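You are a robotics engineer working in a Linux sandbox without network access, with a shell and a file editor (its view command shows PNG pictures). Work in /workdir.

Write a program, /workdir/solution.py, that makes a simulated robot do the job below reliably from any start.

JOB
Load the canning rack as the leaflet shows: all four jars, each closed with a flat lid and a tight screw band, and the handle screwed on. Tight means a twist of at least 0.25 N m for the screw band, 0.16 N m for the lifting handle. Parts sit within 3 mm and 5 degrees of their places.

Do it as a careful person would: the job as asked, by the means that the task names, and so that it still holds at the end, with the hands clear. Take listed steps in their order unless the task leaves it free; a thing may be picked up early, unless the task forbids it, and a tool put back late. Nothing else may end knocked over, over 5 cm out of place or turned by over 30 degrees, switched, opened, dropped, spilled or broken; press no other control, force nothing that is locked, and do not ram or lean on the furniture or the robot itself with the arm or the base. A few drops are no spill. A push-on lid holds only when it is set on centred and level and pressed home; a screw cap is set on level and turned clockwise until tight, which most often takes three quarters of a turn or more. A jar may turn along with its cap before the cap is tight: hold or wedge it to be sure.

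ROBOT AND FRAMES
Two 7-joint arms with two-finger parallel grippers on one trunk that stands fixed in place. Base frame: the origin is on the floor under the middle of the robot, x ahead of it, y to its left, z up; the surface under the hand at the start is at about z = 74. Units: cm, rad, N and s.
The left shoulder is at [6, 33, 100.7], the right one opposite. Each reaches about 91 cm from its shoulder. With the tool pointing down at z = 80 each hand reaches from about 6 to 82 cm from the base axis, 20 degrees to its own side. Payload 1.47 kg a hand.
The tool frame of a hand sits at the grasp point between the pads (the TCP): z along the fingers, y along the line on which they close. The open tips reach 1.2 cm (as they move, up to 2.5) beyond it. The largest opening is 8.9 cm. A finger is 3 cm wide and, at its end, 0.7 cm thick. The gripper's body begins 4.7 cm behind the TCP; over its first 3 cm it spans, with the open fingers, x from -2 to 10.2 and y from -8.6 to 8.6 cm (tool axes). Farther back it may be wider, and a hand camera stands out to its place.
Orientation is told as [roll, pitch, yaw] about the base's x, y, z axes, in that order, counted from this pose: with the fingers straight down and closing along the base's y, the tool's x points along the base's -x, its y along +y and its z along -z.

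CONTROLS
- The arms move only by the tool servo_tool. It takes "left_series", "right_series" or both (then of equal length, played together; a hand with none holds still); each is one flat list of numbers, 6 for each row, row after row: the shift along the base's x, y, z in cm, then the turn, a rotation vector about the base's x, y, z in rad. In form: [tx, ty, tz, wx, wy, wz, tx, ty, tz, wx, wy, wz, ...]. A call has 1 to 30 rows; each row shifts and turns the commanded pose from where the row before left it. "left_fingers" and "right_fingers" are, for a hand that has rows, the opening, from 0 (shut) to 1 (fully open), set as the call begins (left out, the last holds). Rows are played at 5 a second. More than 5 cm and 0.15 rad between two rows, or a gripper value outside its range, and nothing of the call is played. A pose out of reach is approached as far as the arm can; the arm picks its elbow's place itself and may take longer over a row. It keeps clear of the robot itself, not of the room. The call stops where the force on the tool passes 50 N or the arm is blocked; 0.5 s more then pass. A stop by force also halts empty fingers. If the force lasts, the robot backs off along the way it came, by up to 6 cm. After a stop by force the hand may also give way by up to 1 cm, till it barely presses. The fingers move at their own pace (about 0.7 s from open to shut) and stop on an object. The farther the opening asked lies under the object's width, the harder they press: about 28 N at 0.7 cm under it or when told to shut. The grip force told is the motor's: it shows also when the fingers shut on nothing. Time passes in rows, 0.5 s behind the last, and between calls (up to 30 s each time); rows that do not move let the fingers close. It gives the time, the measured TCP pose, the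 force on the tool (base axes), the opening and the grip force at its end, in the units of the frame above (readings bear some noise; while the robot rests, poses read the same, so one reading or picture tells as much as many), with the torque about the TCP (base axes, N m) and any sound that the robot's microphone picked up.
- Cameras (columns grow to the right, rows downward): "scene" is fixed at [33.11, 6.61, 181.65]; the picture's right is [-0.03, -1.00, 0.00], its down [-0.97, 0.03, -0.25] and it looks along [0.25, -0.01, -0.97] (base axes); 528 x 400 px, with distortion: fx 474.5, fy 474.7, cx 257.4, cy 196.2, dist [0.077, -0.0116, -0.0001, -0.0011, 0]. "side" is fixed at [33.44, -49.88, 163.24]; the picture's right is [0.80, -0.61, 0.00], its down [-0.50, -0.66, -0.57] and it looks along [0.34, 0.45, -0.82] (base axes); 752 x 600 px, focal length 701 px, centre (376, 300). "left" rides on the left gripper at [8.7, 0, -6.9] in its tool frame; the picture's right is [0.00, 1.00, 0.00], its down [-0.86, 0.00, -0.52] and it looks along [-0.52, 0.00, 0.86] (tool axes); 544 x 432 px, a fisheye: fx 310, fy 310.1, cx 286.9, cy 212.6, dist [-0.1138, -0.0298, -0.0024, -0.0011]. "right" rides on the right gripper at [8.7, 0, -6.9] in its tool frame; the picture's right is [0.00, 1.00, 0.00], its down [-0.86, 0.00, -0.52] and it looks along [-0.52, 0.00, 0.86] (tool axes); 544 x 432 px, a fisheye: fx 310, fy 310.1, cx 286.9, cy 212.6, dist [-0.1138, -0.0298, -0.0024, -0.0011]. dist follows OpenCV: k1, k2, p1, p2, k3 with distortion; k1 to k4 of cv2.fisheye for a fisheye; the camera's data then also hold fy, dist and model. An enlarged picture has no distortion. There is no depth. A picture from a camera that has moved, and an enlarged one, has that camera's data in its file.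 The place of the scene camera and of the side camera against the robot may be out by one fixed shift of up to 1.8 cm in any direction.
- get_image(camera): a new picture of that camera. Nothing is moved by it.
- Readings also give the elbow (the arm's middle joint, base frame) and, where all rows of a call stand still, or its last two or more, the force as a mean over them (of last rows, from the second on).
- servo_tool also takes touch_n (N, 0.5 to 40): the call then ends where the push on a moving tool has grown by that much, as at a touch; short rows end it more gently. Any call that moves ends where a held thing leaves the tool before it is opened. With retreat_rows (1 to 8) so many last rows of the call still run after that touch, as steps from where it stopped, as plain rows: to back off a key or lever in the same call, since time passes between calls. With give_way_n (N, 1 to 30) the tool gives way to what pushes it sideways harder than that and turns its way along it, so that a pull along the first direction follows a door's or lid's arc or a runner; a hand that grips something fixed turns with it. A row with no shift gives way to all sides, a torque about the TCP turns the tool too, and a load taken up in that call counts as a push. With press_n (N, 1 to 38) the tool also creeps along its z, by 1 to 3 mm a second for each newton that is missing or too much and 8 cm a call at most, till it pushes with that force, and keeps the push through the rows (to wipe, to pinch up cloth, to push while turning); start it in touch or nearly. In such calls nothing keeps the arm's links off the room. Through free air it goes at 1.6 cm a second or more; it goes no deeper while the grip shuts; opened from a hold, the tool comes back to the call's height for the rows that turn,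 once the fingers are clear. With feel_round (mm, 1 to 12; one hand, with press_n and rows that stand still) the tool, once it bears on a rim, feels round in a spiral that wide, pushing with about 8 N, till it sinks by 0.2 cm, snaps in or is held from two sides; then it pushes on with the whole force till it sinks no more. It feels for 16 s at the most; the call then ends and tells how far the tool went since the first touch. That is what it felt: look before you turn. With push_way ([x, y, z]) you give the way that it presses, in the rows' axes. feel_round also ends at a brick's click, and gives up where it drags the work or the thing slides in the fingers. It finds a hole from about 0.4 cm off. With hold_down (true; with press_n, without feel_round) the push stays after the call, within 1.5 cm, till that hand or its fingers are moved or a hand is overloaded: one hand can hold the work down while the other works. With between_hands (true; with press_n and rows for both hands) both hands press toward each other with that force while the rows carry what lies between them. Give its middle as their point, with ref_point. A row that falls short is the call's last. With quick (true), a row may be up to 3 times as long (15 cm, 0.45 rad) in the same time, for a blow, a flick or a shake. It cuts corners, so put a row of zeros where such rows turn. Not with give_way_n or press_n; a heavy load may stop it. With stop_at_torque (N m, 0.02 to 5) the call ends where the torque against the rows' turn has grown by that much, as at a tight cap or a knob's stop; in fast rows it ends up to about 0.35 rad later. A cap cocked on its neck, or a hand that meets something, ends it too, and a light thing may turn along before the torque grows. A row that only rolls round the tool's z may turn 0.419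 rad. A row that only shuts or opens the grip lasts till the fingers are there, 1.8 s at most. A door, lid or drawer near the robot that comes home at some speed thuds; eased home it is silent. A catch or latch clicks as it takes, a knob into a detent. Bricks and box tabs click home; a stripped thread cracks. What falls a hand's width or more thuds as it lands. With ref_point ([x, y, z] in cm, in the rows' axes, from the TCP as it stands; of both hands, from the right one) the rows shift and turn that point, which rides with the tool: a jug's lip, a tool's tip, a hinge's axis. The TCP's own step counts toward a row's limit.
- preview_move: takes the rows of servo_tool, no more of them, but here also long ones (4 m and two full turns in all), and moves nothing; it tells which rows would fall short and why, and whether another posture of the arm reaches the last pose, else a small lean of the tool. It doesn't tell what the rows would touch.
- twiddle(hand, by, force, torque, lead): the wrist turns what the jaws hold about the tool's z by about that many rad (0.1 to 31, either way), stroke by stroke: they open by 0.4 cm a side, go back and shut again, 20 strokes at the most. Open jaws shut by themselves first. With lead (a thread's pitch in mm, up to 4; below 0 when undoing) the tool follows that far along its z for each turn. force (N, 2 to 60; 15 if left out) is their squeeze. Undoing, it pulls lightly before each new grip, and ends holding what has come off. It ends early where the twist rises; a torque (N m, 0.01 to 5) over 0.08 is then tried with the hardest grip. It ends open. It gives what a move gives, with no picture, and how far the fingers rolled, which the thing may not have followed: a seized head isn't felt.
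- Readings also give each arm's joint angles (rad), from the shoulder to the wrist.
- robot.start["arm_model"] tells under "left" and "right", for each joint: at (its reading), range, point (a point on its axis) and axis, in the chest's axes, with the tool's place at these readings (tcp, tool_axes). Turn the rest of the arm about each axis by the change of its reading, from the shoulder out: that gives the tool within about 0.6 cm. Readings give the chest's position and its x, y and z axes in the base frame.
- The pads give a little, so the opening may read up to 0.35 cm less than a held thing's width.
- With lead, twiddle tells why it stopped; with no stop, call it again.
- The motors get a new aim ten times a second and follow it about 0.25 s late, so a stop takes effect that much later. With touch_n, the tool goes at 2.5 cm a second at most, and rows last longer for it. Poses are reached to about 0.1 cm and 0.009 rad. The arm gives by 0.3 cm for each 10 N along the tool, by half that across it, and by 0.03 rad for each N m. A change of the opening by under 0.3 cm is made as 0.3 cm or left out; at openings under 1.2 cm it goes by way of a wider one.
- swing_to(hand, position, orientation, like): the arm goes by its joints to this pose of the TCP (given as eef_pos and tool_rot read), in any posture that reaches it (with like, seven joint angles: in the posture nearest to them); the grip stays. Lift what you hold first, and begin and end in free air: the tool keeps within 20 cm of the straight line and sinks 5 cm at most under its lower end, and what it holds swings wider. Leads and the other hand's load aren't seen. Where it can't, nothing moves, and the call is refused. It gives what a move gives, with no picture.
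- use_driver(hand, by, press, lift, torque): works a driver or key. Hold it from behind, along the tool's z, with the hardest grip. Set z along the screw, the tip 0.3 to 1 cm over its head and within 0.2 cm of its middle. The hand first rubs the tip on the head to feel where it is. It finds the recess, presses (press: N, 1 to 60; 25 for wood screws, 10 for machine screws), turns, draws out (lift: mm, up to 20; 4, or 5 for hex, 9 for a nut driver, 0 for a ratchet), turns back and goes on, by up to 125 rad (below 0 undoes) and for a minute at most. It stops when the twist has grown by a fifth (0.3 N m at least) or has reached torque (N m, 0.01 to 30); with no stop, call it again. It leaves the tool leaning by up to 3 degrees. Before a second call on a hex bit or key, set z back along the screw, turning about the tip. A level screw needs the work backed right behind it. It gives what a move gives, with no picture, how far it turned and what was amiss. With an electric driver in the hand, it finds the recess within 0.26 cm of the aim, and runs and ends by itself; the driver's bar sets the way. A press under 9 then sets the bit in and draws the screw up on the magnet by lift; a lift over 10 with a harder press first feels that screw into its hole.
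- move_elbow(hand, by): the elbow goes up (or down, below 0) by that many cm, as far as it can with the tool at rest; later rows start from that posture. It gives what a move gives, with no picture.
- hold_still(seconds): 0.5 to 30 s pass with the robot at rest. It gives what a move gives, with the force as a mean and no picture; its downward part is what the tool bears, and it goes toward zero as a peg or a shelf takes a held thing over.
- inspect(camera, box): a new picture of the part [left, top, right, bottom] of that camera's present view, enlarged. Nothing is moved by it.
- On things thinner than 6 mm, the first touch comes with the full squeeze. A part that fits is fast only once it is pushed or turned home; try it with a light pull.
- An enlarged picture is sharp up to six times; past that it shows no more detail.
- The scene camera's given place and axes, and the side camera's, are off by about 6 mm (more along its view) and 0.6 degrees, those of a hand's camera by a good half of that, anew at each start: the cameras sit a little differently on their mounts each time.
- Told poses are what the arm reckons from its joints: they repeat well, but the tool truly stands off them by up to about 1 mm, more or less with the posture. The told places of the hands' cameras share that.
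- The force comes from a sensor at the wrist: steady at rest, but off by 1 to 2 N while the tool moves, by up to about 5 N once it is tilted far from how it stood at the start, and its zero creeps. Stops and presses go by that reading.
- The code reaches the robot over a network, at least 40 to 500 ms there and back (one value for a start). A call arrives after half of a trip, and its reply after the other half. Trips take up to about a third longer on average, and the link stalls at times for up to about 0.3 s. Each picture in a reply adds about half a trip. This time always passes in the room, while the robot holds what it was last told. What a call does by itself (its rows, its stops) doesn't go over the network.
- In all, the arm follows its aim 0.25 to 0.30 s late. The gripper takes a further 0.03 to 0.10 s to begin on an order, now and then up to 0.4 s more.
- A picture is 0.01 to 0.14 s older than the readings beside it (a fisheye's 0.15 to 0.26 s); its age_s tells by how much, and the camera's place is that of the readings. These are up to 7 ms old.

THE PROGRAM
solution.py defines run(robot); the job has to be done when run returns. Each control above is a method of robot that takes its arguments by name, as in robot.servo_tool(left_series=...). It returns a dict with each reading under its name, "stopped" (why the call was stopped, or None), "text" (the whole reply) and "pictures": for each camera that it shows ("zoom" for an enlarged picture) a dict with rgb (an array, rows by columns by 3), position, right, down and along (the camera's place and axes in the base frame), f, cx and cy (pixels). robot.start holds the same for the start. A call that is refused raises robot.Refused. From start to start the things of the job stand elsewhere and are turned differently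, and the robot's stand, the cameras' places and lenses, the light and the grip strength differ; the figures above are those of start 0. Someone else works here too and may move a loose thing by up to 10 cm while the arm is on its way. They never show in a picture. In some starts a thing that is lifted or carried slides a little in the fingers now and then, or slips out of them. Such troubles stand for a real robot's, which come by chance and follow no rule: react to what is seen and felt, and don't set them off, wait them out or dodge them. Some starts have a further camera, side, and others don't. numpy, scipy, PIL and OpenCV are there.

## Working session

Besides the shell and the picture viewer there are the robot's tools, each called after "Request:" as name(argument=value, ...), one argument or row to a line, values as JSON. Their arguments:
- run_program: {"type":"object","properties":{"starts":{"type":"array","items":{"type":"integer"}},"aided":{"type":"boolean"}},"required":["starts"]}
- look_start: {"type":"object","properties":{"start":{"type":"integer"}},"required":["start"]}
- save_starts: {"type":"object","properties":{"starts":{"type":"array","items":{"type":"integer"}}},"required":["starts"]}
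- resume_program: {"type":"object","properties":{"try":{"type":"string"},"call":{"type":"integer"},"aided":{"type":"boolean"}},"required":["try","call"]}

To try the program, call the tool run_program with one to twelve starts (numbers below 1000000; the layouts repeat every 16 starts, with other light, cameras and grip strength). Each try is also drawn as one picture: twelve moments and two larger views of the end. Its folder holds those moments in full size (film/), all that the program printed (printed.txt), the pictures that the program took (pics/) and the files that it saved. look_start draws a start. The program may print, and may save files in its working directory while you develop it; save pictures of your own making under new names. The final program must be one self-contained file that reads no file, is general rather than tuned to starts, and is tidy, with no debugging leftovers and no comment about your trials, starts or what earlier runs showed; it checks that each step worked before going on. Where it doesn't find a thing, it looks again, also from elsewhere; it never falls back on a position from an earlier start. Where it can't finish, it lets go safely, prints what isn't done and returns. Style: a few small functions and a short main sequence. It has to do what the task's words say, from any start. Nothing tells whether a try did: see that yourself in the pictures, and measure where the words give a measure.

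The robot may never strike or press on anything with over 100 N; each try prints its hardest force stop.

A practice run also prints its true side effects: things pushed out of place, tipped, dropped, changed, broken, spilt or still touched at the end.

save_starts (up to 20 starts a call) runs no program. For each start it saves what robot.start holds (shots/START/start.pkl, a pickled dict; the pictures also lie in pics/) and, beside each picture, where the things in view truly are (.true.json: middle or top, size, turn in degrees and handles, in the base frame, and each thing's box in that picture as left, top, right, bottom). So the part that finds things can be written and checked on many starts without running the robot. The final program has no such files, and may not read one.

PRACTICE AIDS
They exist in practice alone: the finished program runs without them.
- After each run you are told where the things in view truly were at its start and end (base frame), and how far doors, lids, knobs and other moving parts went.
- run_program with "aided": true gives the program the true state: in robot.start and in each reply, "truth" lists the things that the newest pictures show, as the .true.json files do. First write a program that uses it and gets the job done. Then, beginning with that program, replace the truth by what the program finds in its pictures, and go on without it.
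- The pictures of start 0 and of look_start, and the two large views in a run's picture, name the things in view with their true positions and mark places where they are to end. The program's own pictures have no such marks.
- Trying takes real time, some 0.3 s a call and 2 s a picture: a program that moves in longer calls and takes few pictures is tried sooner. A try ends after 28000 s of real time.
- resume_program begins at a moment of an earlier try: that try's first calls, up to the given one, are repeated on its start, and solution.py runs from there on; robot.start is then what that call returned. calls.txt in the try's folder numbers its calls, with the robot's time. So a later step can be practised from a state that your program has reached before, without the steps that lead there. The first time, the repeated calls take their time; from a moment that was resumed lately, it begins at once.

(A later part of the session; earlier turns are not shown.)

```bash
cd /workdir; cat > /tmp/a.py <<'E'
import pickle, json, glob, numpy as np, cv2
for s in range(16):
    d=pickle.load(open(f'shots/{s}/start.pkl','rb'))
    if s==0:
        for k,v in d.items():
            if k!='pictures': print(k,':',v)
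        for k,v in d['pictures'].items(): print(k,{a:(b if a!='rgb' else b.shape) for a,b in v.items()})
    T={}
    for f in glob.glob(f'shots/{s}/pics/*.true.json'):
        for t in json.load(open(f))['things']:
            T[(t['name'],tuple(t['centre']))]=t
    print('---',s,list(d['pictures']), d['left_eef_pos'], d['right_eef_pos'], d['chest position'] if 'chest position' in d else '', d['pictures']['scene']['position'])
    for k in sorted(T): print('  ',k[0],k[1],T[k]['size'],T[k]['yaw'],T[k]['tilt'],T[k]['foot_top_z'])
E
python3 /tmp/a.py
```

```text
stopped : None
text : t: 0.0
left_eef_pos: [43.04, 16.93, 104.63]
left_tool_rot: [0.005, -0.002, 0.002]
left_ft_force: [0.0, 0.0, 0.0]
left_wrist_torque: [0.0, 0.0, 0.0]
left_finger_gap: 8.88
left_grip_force: 0.0
left_joint angles: [0.695, -0.265, -0.248, 2.079, -0.072, 1.319, -2.669]
left_elbow: [4.7, 35.79, 130.29]
right_eef_pos: [36.98, -12.86, 108.38]
right_tool_rot: [0.002, -0.002, 0.002]
right_ft_force: [0.0, 0.0, 0.0]
right_wrist_torque: [0.0, 0.0, 0.0]
right_finger_gap: 8.88
right_grip_force: 0.0
right_joint angles: [1.056, -0.403, -0.382, 2.07, -0.148, 1.449, -2.423]
right_elbow: [4.19, -40.09, 129.59]
chest position: [0.01, 0.0, 100.69]
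chest axes: [[1.0, -0.0002, 0.0], [0.0002, 1.0, 0.0], [0.0, 0.0, 1.0]]
t : 0.0
left_eef_pos : [43.04, 16.93, 104.63]
left_tool_rot : [0.005, -0.002, 0.002]
left_ft_force : [0.0, 0.0, 0.0]
left_wrist_torque : [0.0, 0.0, 0.0]
left_finger_gap : 8.88
left_grip_force : 0.0
left_joint angles : [0.695, -0.265, -0.248, 2.079, -0.072, 1.319, -2.669]
left_elbow : [4.7, 35.79, 130.29]
right_eef_pos : [36.98, -12.86, 108.38]
right_tool_rot : [0.002, -0.002, 0.002]
right_ft_force : [0.0, 0.0, 0.0]
right_wrist_torque : [0.0, 0.0, 0.0]
right_finger_gap : 8.88
right_grip_force : 0.0
right_joint angles : [1.056, -0.403, -0.382, 2.07, -0.148, 1.449, -2.423]
right_elbow : [4.19, -40.09, 129.59]
chest position : [0.01, 0.0, 100.69]
chest axes : [[1.0, -0.0002, 0.0], [0.0002, 1.0, 0.0], [0.0, 0.0, 1.0]]
arm_model : {'left': {'at': [0.69464, -0.26512, -0.24853, 2.07939, -0.07156, 1.32017, -2.66791], 'range': [[-3.05433, 3.05433], [-2.02458, 2.05949], [-3.05433, 3.05433], [-0.05236, 3.15905], [-3.05433, 3.05433], [-1.65806, 3.10669], [-3.05433, 3.05433]], 'point': [[6.0, 33.0, 0.0], [6.0, 33.0, 0.0], [0.1, 37.91, 28.28], [4.7, 35.76, 29.61], [36.21, 20.3, 28.6], [36.21, 20.3, 28.6], [43.0, 16.88, 18.9]], 'axis': [[0.0, 0.0, -1.0], [0.6401, 0.7683, 0.0], [0.2013, -0.1677, -0.9651], [0.438, 0.8966, -0.0645], [-0.8633, 0.4396, 0.2481], [0.4549, 0.8906, 0.0049], [-0.0021, -0.0044, 1.0]], 'slides': [False, False, False, False, False, False, False], 'tcp': [43.03, 16.95, 3.92], 'tool_axes': [[-1.0, -0.0015, -0.0021], [-0.0016, 1.0, 0.0044], [0.0021, 0.0044, -1.0]]}, 'right': {'at': [1.05575, -0.40369, -0.38153, 2.07031, -0.14748, 1.4481, -2.42269], 'range': [[-3.05433, 3.05433], [-2.02458, 2.05949], [-3.05433, 3.05433], [-0.05236, 3.15905], [-3.05433, 3.05433], [-1.65806, 3.10669], [-3.05433, 3.05433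]], 'point': [[6.0, -33.0, 0.0], [6.0, -33.0, 0.0], [0.33, -43.02, 26.94], [4.24, -40.08, 28.86], [31.24, -17.9, 32.35], [31.24, -17.9, 32.35], [36.96, -12.87, 22.66]], 'axis': [[0.0, 0.0, 1.0], [-0.8703, 0.4925, 0.0], [-0.1935, -0.3419, 0.9196], [-0.6392, 0.755, 0.1463], [0.7461, 0.6549, -0.1204], [-0.6597, 0.7516, 0.0003], [0.0014, 0.0016, -1.0]], 'slides': [False, False, False, False, False, False, False], 'tcp': [36.98, -12.85, 7.68], 'tool_axes': [[-1.0, -0.0015, -0.0014], [-0.0015, 1.0, 0.0016], [0.0014, 0.0016, -1.0]]}}
scene {'position': array([ 33.11,   6.61, 181.65]), 'right': array([-0.029 , -0.9996,  0.    ]), 'down': array([-0.9675,  0.0281, -0.2513]), 'along': array([ 0.2512, -0.0073, -0.9679]), 'f': 474.5, 'cx': 257.4, 'cy': 196.2, 'fy': 474.7, 'dist': array([ 0.077 , -0.0116, -0.0001, -0.0011,  0.    ]), 'model': 'radial', 'age_s': 0.023, 'rgb': (400, 528, 3)}
right {'position': array([ 28.33, -12.88, 115.37]), 'right': array([-0.0013,  1.    ,  0.0028]), 'down': array([ 8.559e-01, -4.000e-04,  5.172e-01]), 'along': array([ 0.5172,  0.003 , -0.8558]), 'f': 310.0, 'cx': 286.9, 'cy': 212.6, 'fy': 310.1, 'dist': array([-0.1138, -0.0298, -0.0024, -0.0011]), 'model': 'fisheye', 'age_s': 0.171, 'rgb': (432, 544, 3)}
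left {'position': array([ 34.42,  16.91, 111.5 ]), 'right': array([-0.0012,  1.    ,  0.0055]), 'down': array([ 0.8554, -0.0018,  0.5179]), 'along': array([ 0.5179,  0.0053, -0.8554]), 'f': 310.0, 'cx': 286.9, 'cy': 212.6, 'fy': 310.1, 'dist': array([-0.1138, -0.0298, -0.0024, -0.0011]), 'model': 'fisheye', 'age_s': 0.228, 'rgb': (432, 544, 3)}
side {'position': array([ 33.44, -49.88, 163.24]), 'right': array([ 0.7952, -0.6063,  0.    ]), 'down': array([-0.4996, -0.6552, -0.5666]), 'along': array([ 0.3435,  0.4506, -0.824 ]), 'f': 700.7, 'cx': 376.0, 'cy': 300.0, 'age_s': 0.044, 'rgb': (600, 752, 3)}
--- 0 ['scene', 'right', 'left', 'side'] [43.04, 16.93, 104.63] [36.98, -12.86, 108.38] [0.01, 0.0, 100.69] [ 33.11   6.61 181.65]
   canning jar (66.4, 25.3, 77.3) [5.6, 5.6, 6.6] -177.0 0 [74.0, 80.6]
   canning jar (70.3, 33.3, 77.3) [5.6, 5.6, 6.6] -16.0 0 [74.0, 80.6]
   canning jar (79.8, 46.5, 77.3) [5.6, 5.6, 6.6] 151.0 0 [74.0, 80.6]
   canning jar (86.8, 34.0, 77.3) [5.6, 5.6, 6.6] 166.0 0 [74.0, 80.6]
   canning rack (69.5, 8.1, 75.4) [20.4, 20.4, 2.9] 105.0 0 [74.0, 76.9]
   flat lid (52.0, -7.0, 76.2) [4.5, 4.5, 0.4] -90.0 0 [76.0, 76.4]
   flat lid (52.0, 1.0, 76.2) [4.5, 4.5, 0.4] -90.0 0 [76.0, 76.4]
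   flat lid (52.0, 9.0, 76.2) [4.5, 4.5, 0.4] -90.0 0 [76.0, 76.4]
   flat lid (52.0, 17.0, 76.2) [4.5, 4.5, 0.4] -90.0 0 [76.0, 76.4]
   lid stand (52.0, 5.0, 75.0) [32.0, 5.2, 2.0] -90.0 0 [74.0, 76.0]
   lifting handle (63.0, -36.6, 75.7) [3.8, 3.8, 13.3] 157.0 92 [73.6, 77.8]
   screw band (42.1, -3.6, 74.7) [5.4, 5.4, 1.4] 98.0 0 [74.0, 75.4]
   screw band (51.7, -17.6, 74.7) [5.4, 5.4, 1.4] 9.0 0 [74.0, 75.4]
   screw band (61.1, -14.5, 74.7) [5.4, 5.4, 1.4] -176.0 0 [74.0, 75.4]
   screw band (80.7, -21.1, 74.7) [5.4, 5.4, 1.4] -177.0 0 [74.0, 75.4]
--- 1 ['scene', 'right', 'left', 'side'] [43.85, 14.87, 105.41] [40.22, -22.77, 103.88] [-0.0, -0.01, 100.71] [ 45.37   5.01 181.1 ]
   canning jar (60.3, 12.9, 77.3) [5.6, 5.6, 6.6] -52.0 0 [74.0, 80.6]
   canning jar (60.9, 25.0, 77.3) [5.6, 5.6, 6.6] 80.0 0 [74.0, 80.6]
   canning jar (72.8, 34.1, 77.3) [5.6, 5.6, 6.6] -32.0 0 [74.0, 80.6]
   canning jar (81.0, 12.5, 77.3) [5.6, 5.6, 6.6] 159.0 0 [74.0, 80.6]
   canning rack (71.7, -4.6, 75.4) [20.4, 20.4, 2.9] 100.0 0 [74.0, 76.9]
   flat lid (49.3, -20.3, 76.2) [4.5, 4.5, 0.4] -95.0 0 [76.0, 76.4]
   flat lid (50.0, -12.3, 76.2) [4.5, 4.5, 0.4] -95.0 0 [76.0, 76.4]
   flat lid (50.8, -4.4, 76.2) [4.5, 4.5, 0.4] -95.0 0 [76.0, 76.4]
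   flat lid (51.5, 3.6, 76.2) [4.5, 4.5, 0.4] -95.0 0 [76.0, 76.4]
   lid stand (50.4, -8.4, 75.0) [32.0, 5.2, 2.0] -95.0 0 [74.0, 76.0]
   lifting handle (63.9, -41.7, 75.7) [3.8, 3.8, 13.3] 55.0 92 [73.6, 77.8]
   screw band (60.9, -36.5, 74.7) [5.4, 5.4, 1.4] -91.0 0 [74.0, 75.4]
   screw band (61.6, -25.6, 74.7) [5.4, 5.4, 1.4] 8.0 0 [74.0, 75.4]
   screw band (76.2, -25.4, 74.7) [5.4, 5.4, 1.4] 98.0 0 [74.0, 75.4]
   screw band (78.9, -38.1, 74.7) [5.4, 5.4, 1.4] -98.0 0 [74.0, 75.4]
--- 2 ['scene', 'right', 'left', 'side'] [43.01, 17.04, 101.1] [39.31, -24.4, 109.06] [0.0, 0.0, 100.71] [ 44.74   0.25 182.26]
   canning jar (55.8, 28.1, 77.3) [5.6, 5.6, 6.6] -81.0 0 [74.0, 80.6]
   canning jar (62.2, 18.6, 77.3) [5.6, 5.6, 6.6] -87.0 0 [74.0, 80.6]
   canning jar (78.3, 26.1, 77.3) [5.6, 5.6, 6.6] -52.0 0 [74.0, 80.6]
   canning jar (88.1, 30.2, 77.3) [5.6, 5.6, 6.6] 174.0 0 [74.0, 80.6]
   canning rack (70.7, 2.4, 75.4) [20.4, 20.4, 2.9] 174.0 0 [74.0, 76.9]
   flat lid (50.7, -5.0, 76.2) [4.5, 4.5, 0.4] -91.0 0 [76.0, 76.4]
   flat lid (50.9, 3.0, 76.2) [4.5, 4.5, 0.4] -91.0 0 [76.0, 76.4]
   flat lid (51.1, 11.0, 76.2) [4.5, 4.5, 0.4] -91.0 0 [76.0, 76.4]
   flat lid (51.3, 19.0, 76.2) [4.5, 4.5, 0.4] -91.0 0 [76.0, 76.4]
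   lid stand (51.0, 7.0, 75.0) [32.0, 5.2, 2.0] -91.0 0 [74.0, 76.0]
   lifting handle (45.3, -20.2, 75.7) [3.8, 3.8, 13.3] -160.0 92 [73.6, 77.8]
   screw band (55.2, -40.7, 74.7) [5.4, 5.4, 1.4] -48.0 0 [74.0, 75.4]
   screw band (59.6, -13.8, 74.7) [5.4, 5.4, 1.4] -177.0 0 [74.0, 75.4]
   screw band (66.0, -23.8, 74.7) [5.4, 5.4, 1.4] 171.0 0 [74.0, 75.4]
   screw band (76.5, -22.7, 74.7) [5.4, 5.4, 1.4] 87.0 0 [74.0, 75.4]
--- 3 ['scene', 'right', 'left', 'side'] [49.22, 20.77, 99.83] [50.1, -26.17, 98.63] [0.0, 0.01, 100.69] [ 27.15 -17.02 180.69]
   canning jar (37.5, -6.3, 77.3) [5.6, 5.6, 6.6] -167.0 0 [74.0, 80.6]
   canning jar (56.8, 21.3, 77.3) [5.6, 5.6, 6.6] 169.0 0 [74.0, 80.6]
   canning jar (69.1, 23.8, 77.3) [5.6, 5.6, 6.6] -21.0 0 [74.0, 80.6]
   canning jar (80.8, 27.8, 77.3) [5.6, 5.6, 6.6] -42.0 0 [74.0, 80.6]
   canning rack (67.7, 5.4, 75.4) [20.4, 20.4, 2.9] 4.0 0 [74.0, 76.9]
   flat lid (48.3, -11.9, 76.2) [4.5, 4.5, 0.4] -90.0 0 [76.0, 76.4]
   flat lid (48.3, -3.9, 76.2) [4.5, 4.5, 0.4] -90.0 0 [76.0, 76.4]
   flat lid (48.3, 4.1, 76.2) [4.5, 4.5, 0.4] -90.0 0 [76.0, 76.4]
   flat lid (48.3, 12.1, 76.2) [4.5, 4.5, 0.4] -90.0 0 [76.0, 76.4]
   lid stand (48.3, 0.1, 75.0) [32.0, 5.2, 2.0] -90.0 0 [74.0, 76.0]
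   lifting handle (59.4, -38.7, 75.7) [3.8, 3.8, 13.3] 3.0 92 [73.6, 77.8]
   screw band (51.8, -21.3, 74.7) [5.4, 5.4, 1.4] 97.0 0 [74.0, 75.4]
   screw band (71.9, -18.2, 74.7) [5.4, 5.4, 1.4] 98.0 0 [74.0, 75.4]
   screw band (74.4, -26.7, 74.7) [5.4, 5.4, 1.4] 70.0 0 [74.0, 75.4]
   screw band (90.3, -35.4, 74.7) [5.4, 5.4, 1.4] 18.0 0 [74.0, 75.4]
--- 4 ['scene', 'right', 'left', 'side'] [49.32, 9.5, 103.62] [45.47, -31.0, 102.41] [-0.0, 0.01, 100.69] [ 43.14  -6.65 187.47]
   canning jar (46.0, 15.9, 77.3) [5.6, 5.6, 6.6] 52.0 0 [74.0, 80.6]
   canning jar (61.5, 30.6, 77.3) [5.6, 5.6, 6.6] 140.0 0 [74.0, 80.6]
   canning jar (63.5, 11.5, 77.3) [5.6, 5.6, 6.6] 137.0 0 [74.0, 80.6]
   canning jar (73.2, 2.3, 77.3) [5.6, 5.6, 6.6] 119.0 0 [74.0, 80.6]
   canning rack (73.3, -14.2, 75.4) [20.4, 20.4, 2.9] -92.0 0 [74.0, 76.9]
   flat lid (44.2, -17.5, 76.2) [4.5, 4.5, 0.4] -108.0 0 [76.0, 76.4]
   flat lid (46.7, -9.9, 76.2) [4.5, 4.5, 0.4] -108.0 0 [76.0, 76.4]
   flat lid (49.2, -2.3, 76.2) [4.5, 4.5, 0.4] -108.0 0 [76.0, 76.4]
   flat lid (51.7, 5.3, 76.2) [4.5, 4.5, 0.4] -108.0 0 [76.0, 76.4]
   lid stand (48.0, -6.1, 75.0) [32.0, 5.2, 2.0] -108.0 0 [74.0, 76.0]
   lifting handle (46.7, -35.9, 75.7) [3.8, 3.8, 13.3] -46.0 92 [73.6, 77.8]
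   screw band (58.4, -46.5, 74.7) [5.4, 5.4, 1.4] 15.0 0 [74.0, 75.4]
   screw band (64.1, -31.8, 74.7) [5.4, 5.4, 1.4] -16.0 0 [74.0, 75.4]
   screw band (74.0, -29.9, 74.7) [5.4, 5.4, 1.4] -85.0 0 [74.0, 75.4]
   screw band (89.7, -40.0, 74.7) [5.4, 5.4, 1.4] 28.0 0 [74.0, 75.4]
--- 5 ['scene', 'right', 'left', 'side'] [45.6, 7.83, 101.04] [46.0, -27.12, 100.81] [0.01, -0.01, 100.7] [ 39.85 -22.62 184.95]
   canning jar (39.3, -5.8, 77.3) [5.6, 5.6, 6.6] 139.0 0 [74.0, 80.6]
   canning jar (60.3, 16.3, 77.3) [5.6, 5.6, 6.6] 67.0 0 [74.0, 80.6]
   canning jar (65.0, 29.3, 77.3) [5.6, 5.6, 6.6] 100.0 0 [74.0, 80.6]
   canning jar (75.1, 17.2, 77.3) [5.6, 5.6, 6.6] -9.0 0 [74.0, 80.6]
   canning rack (70.4, -6.7, 75.4) [20.4, 20.4, 2.9] -2.0 0 [74.0, 76.9]
   flat lid (49.9, 6.7, 76.2) [4.5, 4.5, 0.4] -90.0 0 [76.0, 76.4]
   flat lid (50.0, -17.3, 76.2) [4.5, 4.5, 0.4] -90.0 0 [76.0, 76.4]
   flat lid (50.0, -9.3, 76.2) [4.5, 4.5, 0.4] -90.0 0 [76.0, 76.4]
   flat lid (50.0, -1.3, 76.2) [4.5, 4.5, 0.4] -90.0 0 [76.0, 76.4]
   lid stand (50.0, -5.3, 75.0) [32.0, 5.2, 2.0] -90.0 0 [74.0, 76.0]
   lifting handle (80.4, -44.7, 75.7) [3.8, 3.8, 13.3] 102.0 92 [73.6, 77.8]
   screw band (55.2, -27.1, 74.7) [5.4, 5.4, 1.4] 150.0 0 [74.0, 75.4]
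   screw band (55.8, -36.1, 74.7) [5.4, 5.4, 1.4] 65.0 0 [74.0, 75.4]
   screw band (66.3, -31.4, 74.7) [5.4, 5.4, 1.4] -62.0 0 [74.0, 75.4]
   screw band (79.4, -28.9, 74.7) [5.4, 5.4, 1.4] 76.0 0 [74.0, 75.4]
--- 6 ['scene', 'right', 'left', 'side'] [37.02, 12.73, 107.41] [40.91, -21.52, 109.09] [0.0, 0.01, 100.68] [ 42.13  20.84 179.57]
   canning jar (44.0, 3.6, 77.3) [5.6, 5.6, 6.6] 152.0 0 [74.0, 80.6]
   canning jar (59.9, 25.1, 77.3) [5.6, 5.6, 6.6] -123.0 0 [74.0, 80.6]
   canning jar (69.6, 28.2, 77.3) [5.6, 5.6, 6.6] -75.0 0 [74.0, 80.6]
   canning jar (84.3, 28.5, 77.3) [5.6, 5.6, 6.6] 62.0 0 [74.0, 80.6]
   canning rack (68.7, 4.6, 75.4) [20.4, 20.4, 2.9] 12.0 0 [74.0, 76.9]
   flat lid (52.0, -12.0, 76.2) [4.5, 4.5, 0.4] -90.0 0 [76.0, 76.4]
   flat lid (52.0, -4.0, 76.2) [4.5, 4.5, 0.4] -90.0 0 [76.0, 76.4]
   flat lid (52.0, 4.0, 76.2) [4.5, 4.5, 0.4] -90.0 0 [76.0, 76.4]
   flat lid (52.0, 12.0, 76.2) [4.5, 4.5, 0.4] -90.0 0 [76.0, 76.4]
   lid stand (52.0, 0.0, 75.0) [32.0, 5.2, 2.0] -90.0 0 [74.0, 76.0]
   lifting handle (79.8, -41.6, 75.7) [3.8, 3.8, 13.3] -9.0 92 [73.6, 77.8]
   screw band (61.6, -39.7, 74.7) [5.4, 5.4, 1.4] -120.0 0 [74.0, 75.4]
   screw band (68.8, -12.1, 74.7) [5.4, 5.4, 1.4] -89.0 0 [74.0, 75.4]
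   screw band (69.9, -23.5, 74.7) [5.4, 5.4, 1.4] 162.0 0 [74.0, 75.4]
   screw band (85.3, -34.2, 74.7) [5.4, 5.4, 1.4] 178.0 0 [74.0, 75.4]
--- 7 ['scene', 'right', 'left', 'side'] [44.74, 11.81, 102.19] [42.76, -17.64, 101.14] [-0.01, -0.01, 100.71] [ 77.38   6.92 184.  ]
   canning jar (42.0, 18.9, 77.3) [5.6, 5.6, 6.6] -108.0 0 [74.0, 80.6]
   canning jar (54.8, 20.8, 77.3) [5.6, 5.6, 6.6] -174.0 0 [74.0, 80.6]
   canning jar (65.8, 26.7, 77.3) [5.6, 5.6, 6.6] 51.0 0 [74.0, 80.6]
   canning jar (78.0, 31.0, 77.3) [5.6, 5.6, 6.6] -52.0 0 [74.0, 80.6]
   canning rack (70.9, 4.4, 75.4) [20.4, 20.4, 2.9] 176.0 0 [74.0, 76.9]
   flat lid (52.8, -15.5, 76.2) [4.5, 4.5, 0.4] -95.0 0 [76.0, 76.4]
   flat lid (53.6, -7.6, 76.2) [4.5, 4.5, 0.4] -95.0 0 [76.0, 76.4]
   flat lid (54.3, 0.4, 76.2) [4.5, 4.5, 0.4] -95.0 0 [76.0, 76.4]
   flat lid (55.0, 8.4, 76.2) [4.5, 4.5, 0.4] -95.0 0 [76.0, 76.4]
   lid stand (53.9, -3.6, 75.0) [32.0, 5.2, 2.0] -95.0 0 [74.0, 76.0]
   lifting handle (53.2, -39.1, 75.7) [3.8, 3.8, 13.3] 40.0 92 [73.6, 77.8]
   screw band (55.5, -26.4, 74.7) [5.4, 5.4, 1.4] 24.0 0 [74.0, 75.4]
   screw band (70.8, -27.8, 74.7) [5.4, 5.4, 1.4] -154.0 0 [74.0, 75.4]
   screw band (74.9, -16.3, 74.7) [5.4, 5.4, 1.4] -102.0 0 [74.0, 75.4]
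   screw band (91.2, -36.8, 74.7) [5.4, 5.4, 1.4] 163.0 0 [74.0, 75.4]
--- 8 ['scene', 'right', 'left', 'side'] [38.29, 8.08, 106.52] [40.94, -21.59, 104.31] [-0.01, 0.01, 100.7] [ 42.04  -0.82 183.8 ]
   canning jar (56.1, 23.0, 77.3) [5.6, 5.6, 6.6] -11.0 0 [74.0, 80.6]
   canning jar (65.8, 10.8, 77.3) [5.6, 5.6, 6.6] 148.0 0 [74.0, 80.6]
   canning jar (76.0, 18.3, 77.3) [5.6, 5.6, 6.6] -29.0 0 [74.0, 80.6]
   canning jar (86.2, 20.6, 77.3) [5.6, 5.6, 6.6] -97.0 0 [74.0, 80.6]
   canning rack (69.6, -6.1, 75.4) [20.4, 20.4, 2.9] -82.0 0 [74.0, 76.9]
   flat lid (51.6, -26.7, 76.2) [4.5, 4.5, 0.4] -92.0 0 [76.0, 76.4]
   flat lid (51.9, -18.7, 76.2) [4.5, 4.5, 0.4] -92.0 0 [76.0, 76.4]
   flat lid (52.2, -10.7, 76.2) [4.5, 4.5, 0.4] -92.0 0 [76.0, 76.4]
   flat lid (52.5, -2.7, 76.2) [4.5, 4.5, 0.4] -92.0 0 [76.0, 76.4]
   lid stand (52.0, -14.7, 75.0) [32.0, 5.2, 2.0] -92.0 0 [74.0, 76.0]
   lifting handle (67.7, -27.8, 75.7) [3.8, 3.8, 13.3] -104.0 92 [73.6, 77.8]
   screw band (42.6, -8.0, 74.7) [5.4, 5.4, 1.4] 75.0 0 [74.0, 75.4]
   screw band (59.0, -35.3, 74.7) [5.4, 5.4, 1.4] 86.0 0 [74.0, 75.4]
   screw band (76.4, -23.5, 74.7) [5.4, 5.4, 1.4] 144.0 0 [74.0, 75.4]
   screw band (87.1, -41.2, 74.7) [5.4, 5.4, 1.4] 59.0 0 [74.0, 75.4]
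--- 9 ['scene', 'right', 'left', 'side'] [44.08, 14.11, 106.48] [48.81, -29.51, 102.36] [-0.0, 0.0, 100.69] [ 41.48 -11.66 187.4 ]
   canning jar (56.5, 26.9, 77.3) [5.6, 5.6, 6.6] 93.0 0 [74.0, 80.6]
   canning jar (71.6, 20.7, 77.3) [5.6, 5.6, 6.6] 118.0 0 [74.0, 80.6]
   canning jar (71.9, 32.4, 77.3) [5.6, 5.6, 6.6] 129.0 0 [74.0, 80.6]
   canning jar (82.8, 23.0, 77.3) [5.6, 5.6, 6.6] 154.0 0 [74.0, 80.6]
   canning rack (69.5, -3.9, 75.4) [20.4, 20.4, 2.9] -173.0 0 [74.0, 76.9]
   flat lid (52.8, -14.0, 76.2) [4.5, 4.5, 0.4] -90.0 0 [76.0, 76.4]
   flat lid (52.8, -6.0, 76.2) [4.5, 4.5, 0.4] -90.0 0 [76.0, 76.4]
   flat lid (52.9, 2.0, 76.2) [4.5, 4.5, 0.4] -90.0 0 [76.0, 76.4]
   flat lid (52.9, 10.0, 76.2) [4.5, 4.5, 0.4] -90.0 0 [76.0, 76.4]
   lid stand (52.9, -2.0, 75.0) [32.0, 5.2, 2.0] -90.0 0 [74.0, 76.0]
   lifting handle (78.6, -25.0, 75.7) [3.8, 3.8, 13.3] -15.0 92 [73.6, 77.8]
   screw band (38.2, -12.6, 74.7) [5.4, 5.4, 1.4] -7.0 0 [74.0, 75.4]
   screw band (61.5, -48.0, 74.7) [5.4, 5.4, 1.4] -166.0 0 [74.0, 75.4]
   screw band (69.1, -36.2, 74.7) [5.4, 5.4, 1.4] -32.0 0 [74.0, 75.4]
   screw band (89.3, -34.7, 74.7) [5.4, 5.4, 1.4] -29.0 0 [74.0, 75.4]
--- 10 ['scene', 'right', 'left', 'side'] [43.07, 16.94, 102.79] [43.45, -15.88, 102.9] [-0.01, 0.02, 100.68] [ 34.48 -26.51 177.65]
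   canning jar (42.9, 20.3, 77.3) [5.6, 5.6, 6.6] 97.0 0 [74.0, 80.6]
   canning jar (60.4, 32.0, 77.3) [5.6, 5.6, 6.6] 83.0 0 [74.0, 80.6]
   canning jar (74.3, 32.1, 77.3) [5.6, 5.6, 6.6] 110.0 0 [74.0, 80.6]
   canning jar (82.9, 37.9, 77.3) [5.6, 5.6, 6.6] 20.0 0 [74.0, 80.6]
   canning rack (69.5, 13.6, 75.4) [20.4, 20.4, 2.9] 157.0 0 [74.0, 76.9]
   flat lid (51.1, -2.2, 76.2) [4.5, 4.5, 0.4] -91.0 0 [76.0, 76.4]
   flat lid (51.3, 5.7, 76.2) [4.5, 4.5, 0.4] -91.0 0 [76.0, 76.4]
   flat lid (51.4, 13.7, 76.2) [4.5, 4.5, 0.4] -91.0 0 [76.0, 76.4]
   flat lid (51.6, 21.7, 76.2) [4.5, 4.5, 0.4] -91.0 0 [76.0, 76.4]
   lid stand (51.4, 9.7, 75.0) [32.0, 5.2, 2.0] -91.0 0 [74.0, 76.0]
   lifting handle (67.8, -17.9, 75.7) [3.8, 3.8, 13.3] 59.0 92 [73.6, 77.8]
   screw band (52.9, -13.1, 74.7) [5.4, 5.4, 1.4] -4.0 0 [74.0, 75.4]
   screw band (56.8, -33.8, 74.7) [5.4, 5.4, 1.4] -83.0 0 [74.0, 75.4]
   screw band (68.9, -37.2, 74.7) [5.4, 5.4, 1.4] 100.0 0 [74.0, 75.4]
   screw band (81.8, -32.5, 74.7) [5.4, 5.4, 1.4] 28.0 0 [74.0, 75.4]
--- 11 ['scene', 'right', 'left', 'side'] [38.76, 5.48, 108.39] [44.95, -34.2, 104.39] [-0.02, 0.01, 100.68] [ 38.12 -16.15 176.31]
   canning jar (39.9, -6.4, 77.3) [5.6, 5.6, 6.6] -171.0 0 [74.0, 80.6]
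   canning jar (55.1, 13.8, 77.3) [5.6, 5.6, 6.6] 161.0 0 [74.0, 80.6]
   canning jar (68.5, 13.3, 77.3) [5.6, 5.6, 6.6] -168.0 0 [74.0, 80.6]
   canning jar (80.3, 12.8, 77.3) [5.6, 5.6, 6.6] -125.0 0 [74.0, 80.6]
   canning rack (72.6, -9.9, 75.4) [20.4, 20.4, 2.9] 122.0 0 [74.0, 76.9]
   flat lid (48.3, 3.9, 76.2) [4.5, 4.5, 0.4] -89.0 0 [76.0, 76.4]
   flat lid (48.5, -4.1, 76.2) [4.5, 4.5, 0.4] -89.0 0 [76.0, 76.4]
   flat lid (48.7, -12.1, 76.2) [4.5, 4.5, 0.4] -89.0 0 [76.0, 76.4]
   flat lid (48.8, -20.1, 76.2) [4.5, 4.5, 0.4] -89.0 0 [76.0, 76.4]
   lid stand (48.6, -8.1, 75.0) [32.0, 5.2, 2.0] -89.0 0 [74.0, 76.0]
   lifting handle (39.8, -34.6, 75.7) [3.8, 3.8, 13.3] 53.0 92 [73.6, 77.8]
   screw band (61.8, -29.7, 74.7) [5.4, 5.4, 1.4] -11.0 0 [74.0, 75.4]
   screw band (66.7, -37.7, 74.7) [5.4, 5.4, 1.4] -165.0 0 [74.0, 75.4]
   screw band (73.7, -48.6, 74.7) [5.4, 5.4, 1.4] 84.0 0 [74.0, 75.4]
   screw band (80.4, -36.8, 74.7) [5.4, 5.4, 1.4] -2.0 0 [74.0, 75.4]
--- 12 ['scene', 'right', 'left', 'side'] [44.71, 11.91, 104.18] [42.66, -17.9, 106.88] [0.0, 0.02, 100.7] [ 41.15 -24.8  185.91]
   canning jar (46.6, 21.2, 77.3) [5.6, 5.6, 6.6] 105.0 0 [74.0, 80.6]
   canning jar (59.6, 17.4, 77.3) [5.6, 5.6, 6.6] -103.0 0 [74.0, 80.6]
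   canning jar (61.0, 38.2, 77.3) [5.6, 5.6, 6.6] -53.0 0 [74.0, 80.6]
   canning jar (74.1, 41.6, 77.3) [5.6, 5.6, 6.6] 11.0 0 [74.0, 80.6]
   canning rack (70.5, -3.9, 75.4) [20.4, 20.4, 2.9] -66.0 0 [74.0, 76.9]
   flat lid (52.0, -12.0, 76.2) [4.5, 4.5, 0.4] -90.0 0 [76.0, 76.4]
   flat lid (52.0, -4.0, 76.2) [4.5, 4.5, 0.4] -90.0 0 [76.0, 76.4]
   flat lid (52.0, 4.0, 76.2) [4.5, 4.5, 0.4] -90.0 0 [76.0, 76.4]
   flat lid (52.0, 12.0, 76.2) [4.5, 4.5, 0.4] -90.0 0 [76.0, 76.4]
   lid stand (52.0, 0.0, 75.0) [32.0, 5.2, 2.0] -90.0 0 [74.0, 76.0]
   lifting handle (63.4, -30.3, 75.7) [3.8, 3.8, 13.3] -116.0 92 [73.6, 77.8]
   screw band (43.8, -1.4, 74.7) [5.4, 5.4, 1.4] -79.0 0 [74.0, 75.4]
   screw band (56.4, -44.3, 74.7) [5.4, 5.4, 1.4] 167.0 0 [74.0, 75.4]
   screw band (81.3, -38.7, 74.7) [5.4, 5.4, 1.4] 54.0 0 [74.0, 75.4]
   screw band (81.5, -28.9, 74.7) [5.4, 5.4, 1.4] -8.0 0 [74.0, 75.4]
--- 13 ['scene', 'right', 'left', 'side'] [45.49, 8.6, 99.29] [40.74, -22.0, 109.02] [-0.01, -0.0, 100.7] [ 42.24 -20.58 179.27]
   canning jar (44.9, 8.5, 77.3) [5.6, 5.6, 6.6] 59.0 0 [74.0, 80.6]
   canning jar (59.9, 27.7, 77.3) [5.6, 5.6, 6.6] -69.0 0 [74.0, 80.6]
   canning jar (70.7, 19.5, 77.3) [5.6, 5.6, 6.6] 40.0 0 [74.0, 80.6]
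   canning jar (80.3, 13.0, 77.3) [5.6, 5.6, 6.6] -13.0 0 [74.0, 80.6]
   canning rack (74.3, -11.8, 75.4) [20.4, 20.4, 2.9] 72.0 0 [74.0, 76.9]
   flat lid (57.2, 2.3, 76.2) [4.5, 4.5, 0.4] -90.0 0 [76.0, 76.4]
   flat lid (57.3, -21.7, 76.2) [4.5, 4.5, 0.4] -90.0 0 [76.0, 76.4]
   flat lid (57.3, -13.7, 76.2) [4.5, 4.5, 0.4] -90.0 0 [76.0, 76.4]
   flat lid (57.3, -5.7, 76.2) [4.5, 4.5, 0.4] -90.0 0 [76.0, 76.4]
   lid stand (57.3, -9.7, 75.0) [32.0, 5.2, 2.0] -90.0 0 [74.0, 76.0]
   lifting handle (54.1, -36.7, 75.7) [3.8, 3.8, 13.3] -76.0 92 [73.6, 77.8]
   screw band (50.0, -16.0, 74.7) [5.4, 5.4, 1.4] 95.0 0 [74.0, 75.4]
   screw band (61.9, -50.0, 74.7) [5.4, 5.4, 1.4] -151.0 0 [74.0, 75.4]
   screw band (75.9, -36.3, 74.7) [5.4, 5.4, 1.4] 23.0 0 [74.0, 75.4]
   screw band (87.7, -36.0, 74.7) [5.4, 5.4, 1.4] 77.0 0 [74.0, 75.4]
--- 14 ['scene', 'right', 'left', 'side'] [44.42, 13.02, 98.3] [41.78, -19.88, 104.89] [-0.0, -0.02, 100.7] [ 29.3  -14.08 212.68]
   canning jar (61.6, 20.5, 77.3) [5.6, 5.6, 6.6] -173.0 0 [74.0, 80.6]
   canning jar (68.8, 36.1, 77.3) [5.6, 5.6, 6.6] 70.0 0 [74.0, 80.6]
   canning jar (71.4, 23.5, 77.3) [5.6, 5.6, 6.6] 103.0 0 [74.0, 80.6]
   canning jar (80.1, 25.0, 77.3) [5.6, 5.6, 6.6] -8.0 0 [74.0, 80.6]
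   canning rack (67.3, 3.4, 75.4) [20.4, 20.4, 2.9] -88.0 0 [74.0, 76.9]
   flat lid (43.9, 20.4, 76.2) [4.5, 4.5, 0.4] -73.0 0 [76.0, 76.4]
   flat lid (46.2, 12.8, 76.2) [4.5, 4.5, 0.4] -73.0 0 [76.0, 76.4]
   flat lid (48.5, 5.1, 76.2) [4.5, 4.5, 0.4] -73.0 0 [76.0, 76.4]
   flat lid (50.8, -2.6, 76.2) [4.5, 4.5, 0.4] -73.0 0 [76.0, 76.4]
   lid stand (47.4, 8.9, 75.0) [32.0, 5.2, 2.0] -73.0 0 [74.0, 76.0]
   lifting handle (64.8, -17.8, 75.7) [3.8, 3.8, 13.3] -170.0 92 [73.6, 77.8]
   screw band (49.3, -29.1, 74.7) [5.4, 5.4, 1.4] 52.0 0 [74.0, 75.4]
   screw band (61.7, -27.6, 74.7) [5.4, 5.4, 1.4] 160.0 0 [74.0, 75.4]
   screw band (77.6, -12.3, 74.7) [5.4, 5.4, 1.4] 68.0 0 [74.0, 75.4]
   screw band (84.2, -23.2, 74.7) [5.4, 5.4, 1.4] 118.0 0 [74.0, 75.4]
--- 15 ['scene', 'right', 'left', 'side'] [41.5, 20.5, 105.9] [37.78, -10.19, 106.9] [0.0, -0.03, 100.71] [ 44.36 -30.76 177.36]
   canning jar (43.0, 22.9, 77.3) [5.6, 5.6, 6.6] 108.0 0 [74.0, 80.6]
   canning jar (60.1, 40.0, 77.3) [5.6, 5.6, 6.6] 85.0 0 [74.0, 80.6]
   canning jar (64.7, 25.3, 77.3) [5.6, 5.6, 6.6] -90.0 0 [74.0, 80.6]
   canning jar (77.0, 36.7, 77.3) [5.6, 5.6, 6.6] 71.0 0 [74.0, 80.6]
   canning rack (72.9, 7.9, 75.4) [20.4, 20.4, 2.9] 98.0 0 [74.0, 76.9]
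   flat lid (53.8, 27.5, 76.2) [4.5, 4.5, 0.4] -84.0 0 [76.0, 76.4]
   flat lid (54.6, 19.5, 76.2) [4.5, 4.5, 0.4] -84.0 0 [76.0, 76.4]
   flat lid (55.4, 11.5, 76.2) [4.5, 4.5, 0.4] -84.0 0 [76.0, 76.4]
   flat lid (56.1, 3.6, 76.2) [4.5, 4.5, 0.4] -84.0 0 [76.0, 76.4]
   lid stand (55.0, 15.5, 75.0) [32.0, 5.2, 2.0] -84.0 0 [74.0, 76.0]
   lifting handle (46.3, -8.4, 75.7) [3.8, 3.8, 13.3] -25.0 92 [73.6, 77.8]
   screw band (40.6, 9.6, 74.7) [5.4, 5.4, 1.4] 61.0 0 [74.0, 75.4]
   screw band (60.5, -9.0, 74.7) [5.4, 5.4, 1.4] -180.0 0 [74.0, 75.4]
   screw band (69.7, -33.0, 74.7) [5.4, 5.4, 1.4] -35.0 0 [74.0, 75.4]
   screw band (85.9, -21.3, 74.7) [5.4, 5.4, 1.4] -18.0 0 [74.0, 75.4]
```

```bash
cd /workdir; mkdir -p v; cat > /tmp/b.py <<'E'
import cv2, numpy as np
for cam,sz in (('scene',(528,400)),('side',(528,420))):
  for h in range(2):
    ims=[cv2.resize(cv2.imread(f'shots/{s}/pics/000_{cam}.png'),sz) for s in range(h*8,h*8+8)]
    ims.append(np.zeros_like(ims[0]))
    cv2.imwrite(f'v/m_{cam}{h}.png',np.vstack([np.hstack(ims[i*3:i*3+3]) for i in range(3)]))
E
python3 /tmp/b.py
cat > solution.py <<'E'
def run(robot):
    robot.inspect(camera="side", box=[370,0,690,340])
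    robot.inspect(camera="side", box=[370,100,530,260])
    robot.inspect(camera="side", box=[410,30,570,190])
    robot.inspect(camera="side", box=[500,90,660,250])
    robot.inspect(camera="side", box=[260,195,410,325])
    robot.inspect(camera="side", box=[430,450,570,560])
    robot.inspect(camera="side", box=[220,60,360,230])
    robot.inspect(camera="side", box=[230,320,410,480])
    robot.inspect(camera="scene", box=[190,0,390,100])
    r=robot.inspect(camera="scene", box=[195,110,305,210])
    print(r['text']); print({k:(v if k!='rgb' else v.shape) for k,v in r['pictures']['zoom'].items()})
    print(r.keys())
    print(dir(robot))
E
```

```text
(no output)
```

Request:
run_program(
  starts=[0],
  aided=true,
)

```text
start 0: the program ran to its end; ended at 3 s after 10 calls; force stops 0; side effects: none; picture: runs/002_start0/film.png
truly, at the start (base frame, cm): canning rack middle [69.5, 8.1, 75.4], turned 105.0 degrees; canning jar middle [70.3, 33.3, 77.3], turned -16.0 degrees; flat lid middle [52.0, 17.0, 76.2], turned -90.0 degrees; canning jar middle [66.4, 25.3, 77.3], turned -177.0 degrees; flat lid middle [52.0, 9.0, 76.2], turned -90.0 degrees; canning jar middle [79.8, 46.5, 77.3], turned 151.0 degrees; flat lid middle [52.0, 1.0, 76.2], turned -90.0 degrees; canning jar middle [86.8, 34.0, 77.3], turned 166.0 degrees; flat lid middle [52.0, -7.0, 76.2], turned -90.0 degrees; screw band middle [61.1, -14.5, 74.7], turned -176.0 degrees; screw band middle [80.7, -21.1, 74.7], turned -177.0 degrees; screw band middle [42.1, -3.6, 74.7], turned 98.0 degrees; screw band middle [51.7, -17.6, 74.7], turned 9.0 degrees; lifting handle middle [63.0, -36.6, 75.7], turned 157.0 degrees; lid stand middle [52.0, 5.0, 75.0], turned -90.0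 degrees
truly, at the end (base frame, cm): canning rack middle [69.5, 8.1, 75.4], turned 105.0 degrees; canning jar middle [70.3, 33.3, 77.3], turned -16.0 degrees; flat lid middle [52.0, 17.0, 76.2], turned -90.0 degrees; canning jar middle [66.4, 25.3, 77.3], turned -177.0 degrees; flat lid middle [52.0, 9.0, 76.2], turned -90.0 degrees; canning jar middle [79.8, 46.5, 77.3], turned 151.0 degrees; flat lid middle [52.0, 1.0, 76.2], turned -90.0 degrees; canning jar middle [86.8, 34.0, 77.3], turned 166.0 degrees; flat lid middle [52.0, -7.0, 76.2], turned -90.0 degrees; screw band middle [61.1, -14.5, 74.7], turned -176.0 degrees; screw band middle [80.7, -21.1, 74.7], turned -177.0 degrees; screw band middle [42.1, -3.6, 74.7], turned 98.0 degrees; screw band middle [51.7, -17.6, 74.7], turned 9.0 degrees; lifting handle middle [63.0, -36.6, 75.7], turned 157.0 degrees; lid stand middle [52.0, 5.0, 75.0], turned -90.0 degrees
4.00 times; it has an f, cx and cy of its own
{'position': array([ 33.11,   6.61, 181.65]), 'right': array([-0.029 , -0.9996,  0.    ]), 'down': array([-0.9675,  0.0281, -0.2513]), 'along': array([ 0.2512, -0.0073, -0.9679]), 'f': 1899.2, 'cx': 293.4, 'cy': 344.1, 'age_s': 0.029, 'rgb': (399, 528, 3)}
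dict_keys(['stopped', 'text', '4.00 times; it has an f, cx and cy of its own', 'truth', 'pictures'])
['Refused', '__class__', '__delattr__', '__dict__', '__dir__', '__doc__', '__eq__', '__firstlineno__', '__format__', '__ge__', '__getattr__', '__getattribute__', '__getstate__', '__gt__', '__hash__', '__init__', '__init_subclass__', '__le__', '__lt__', '__module__', '__ne__', '__new__', '__reduce__', '__reduce_ex__', '__repr__', '__setattr__', '__sizeof__', '__static_attributes__', '__str__', '__subclasshook__', '__weakref__', '_answer', '_n', 'start']
```

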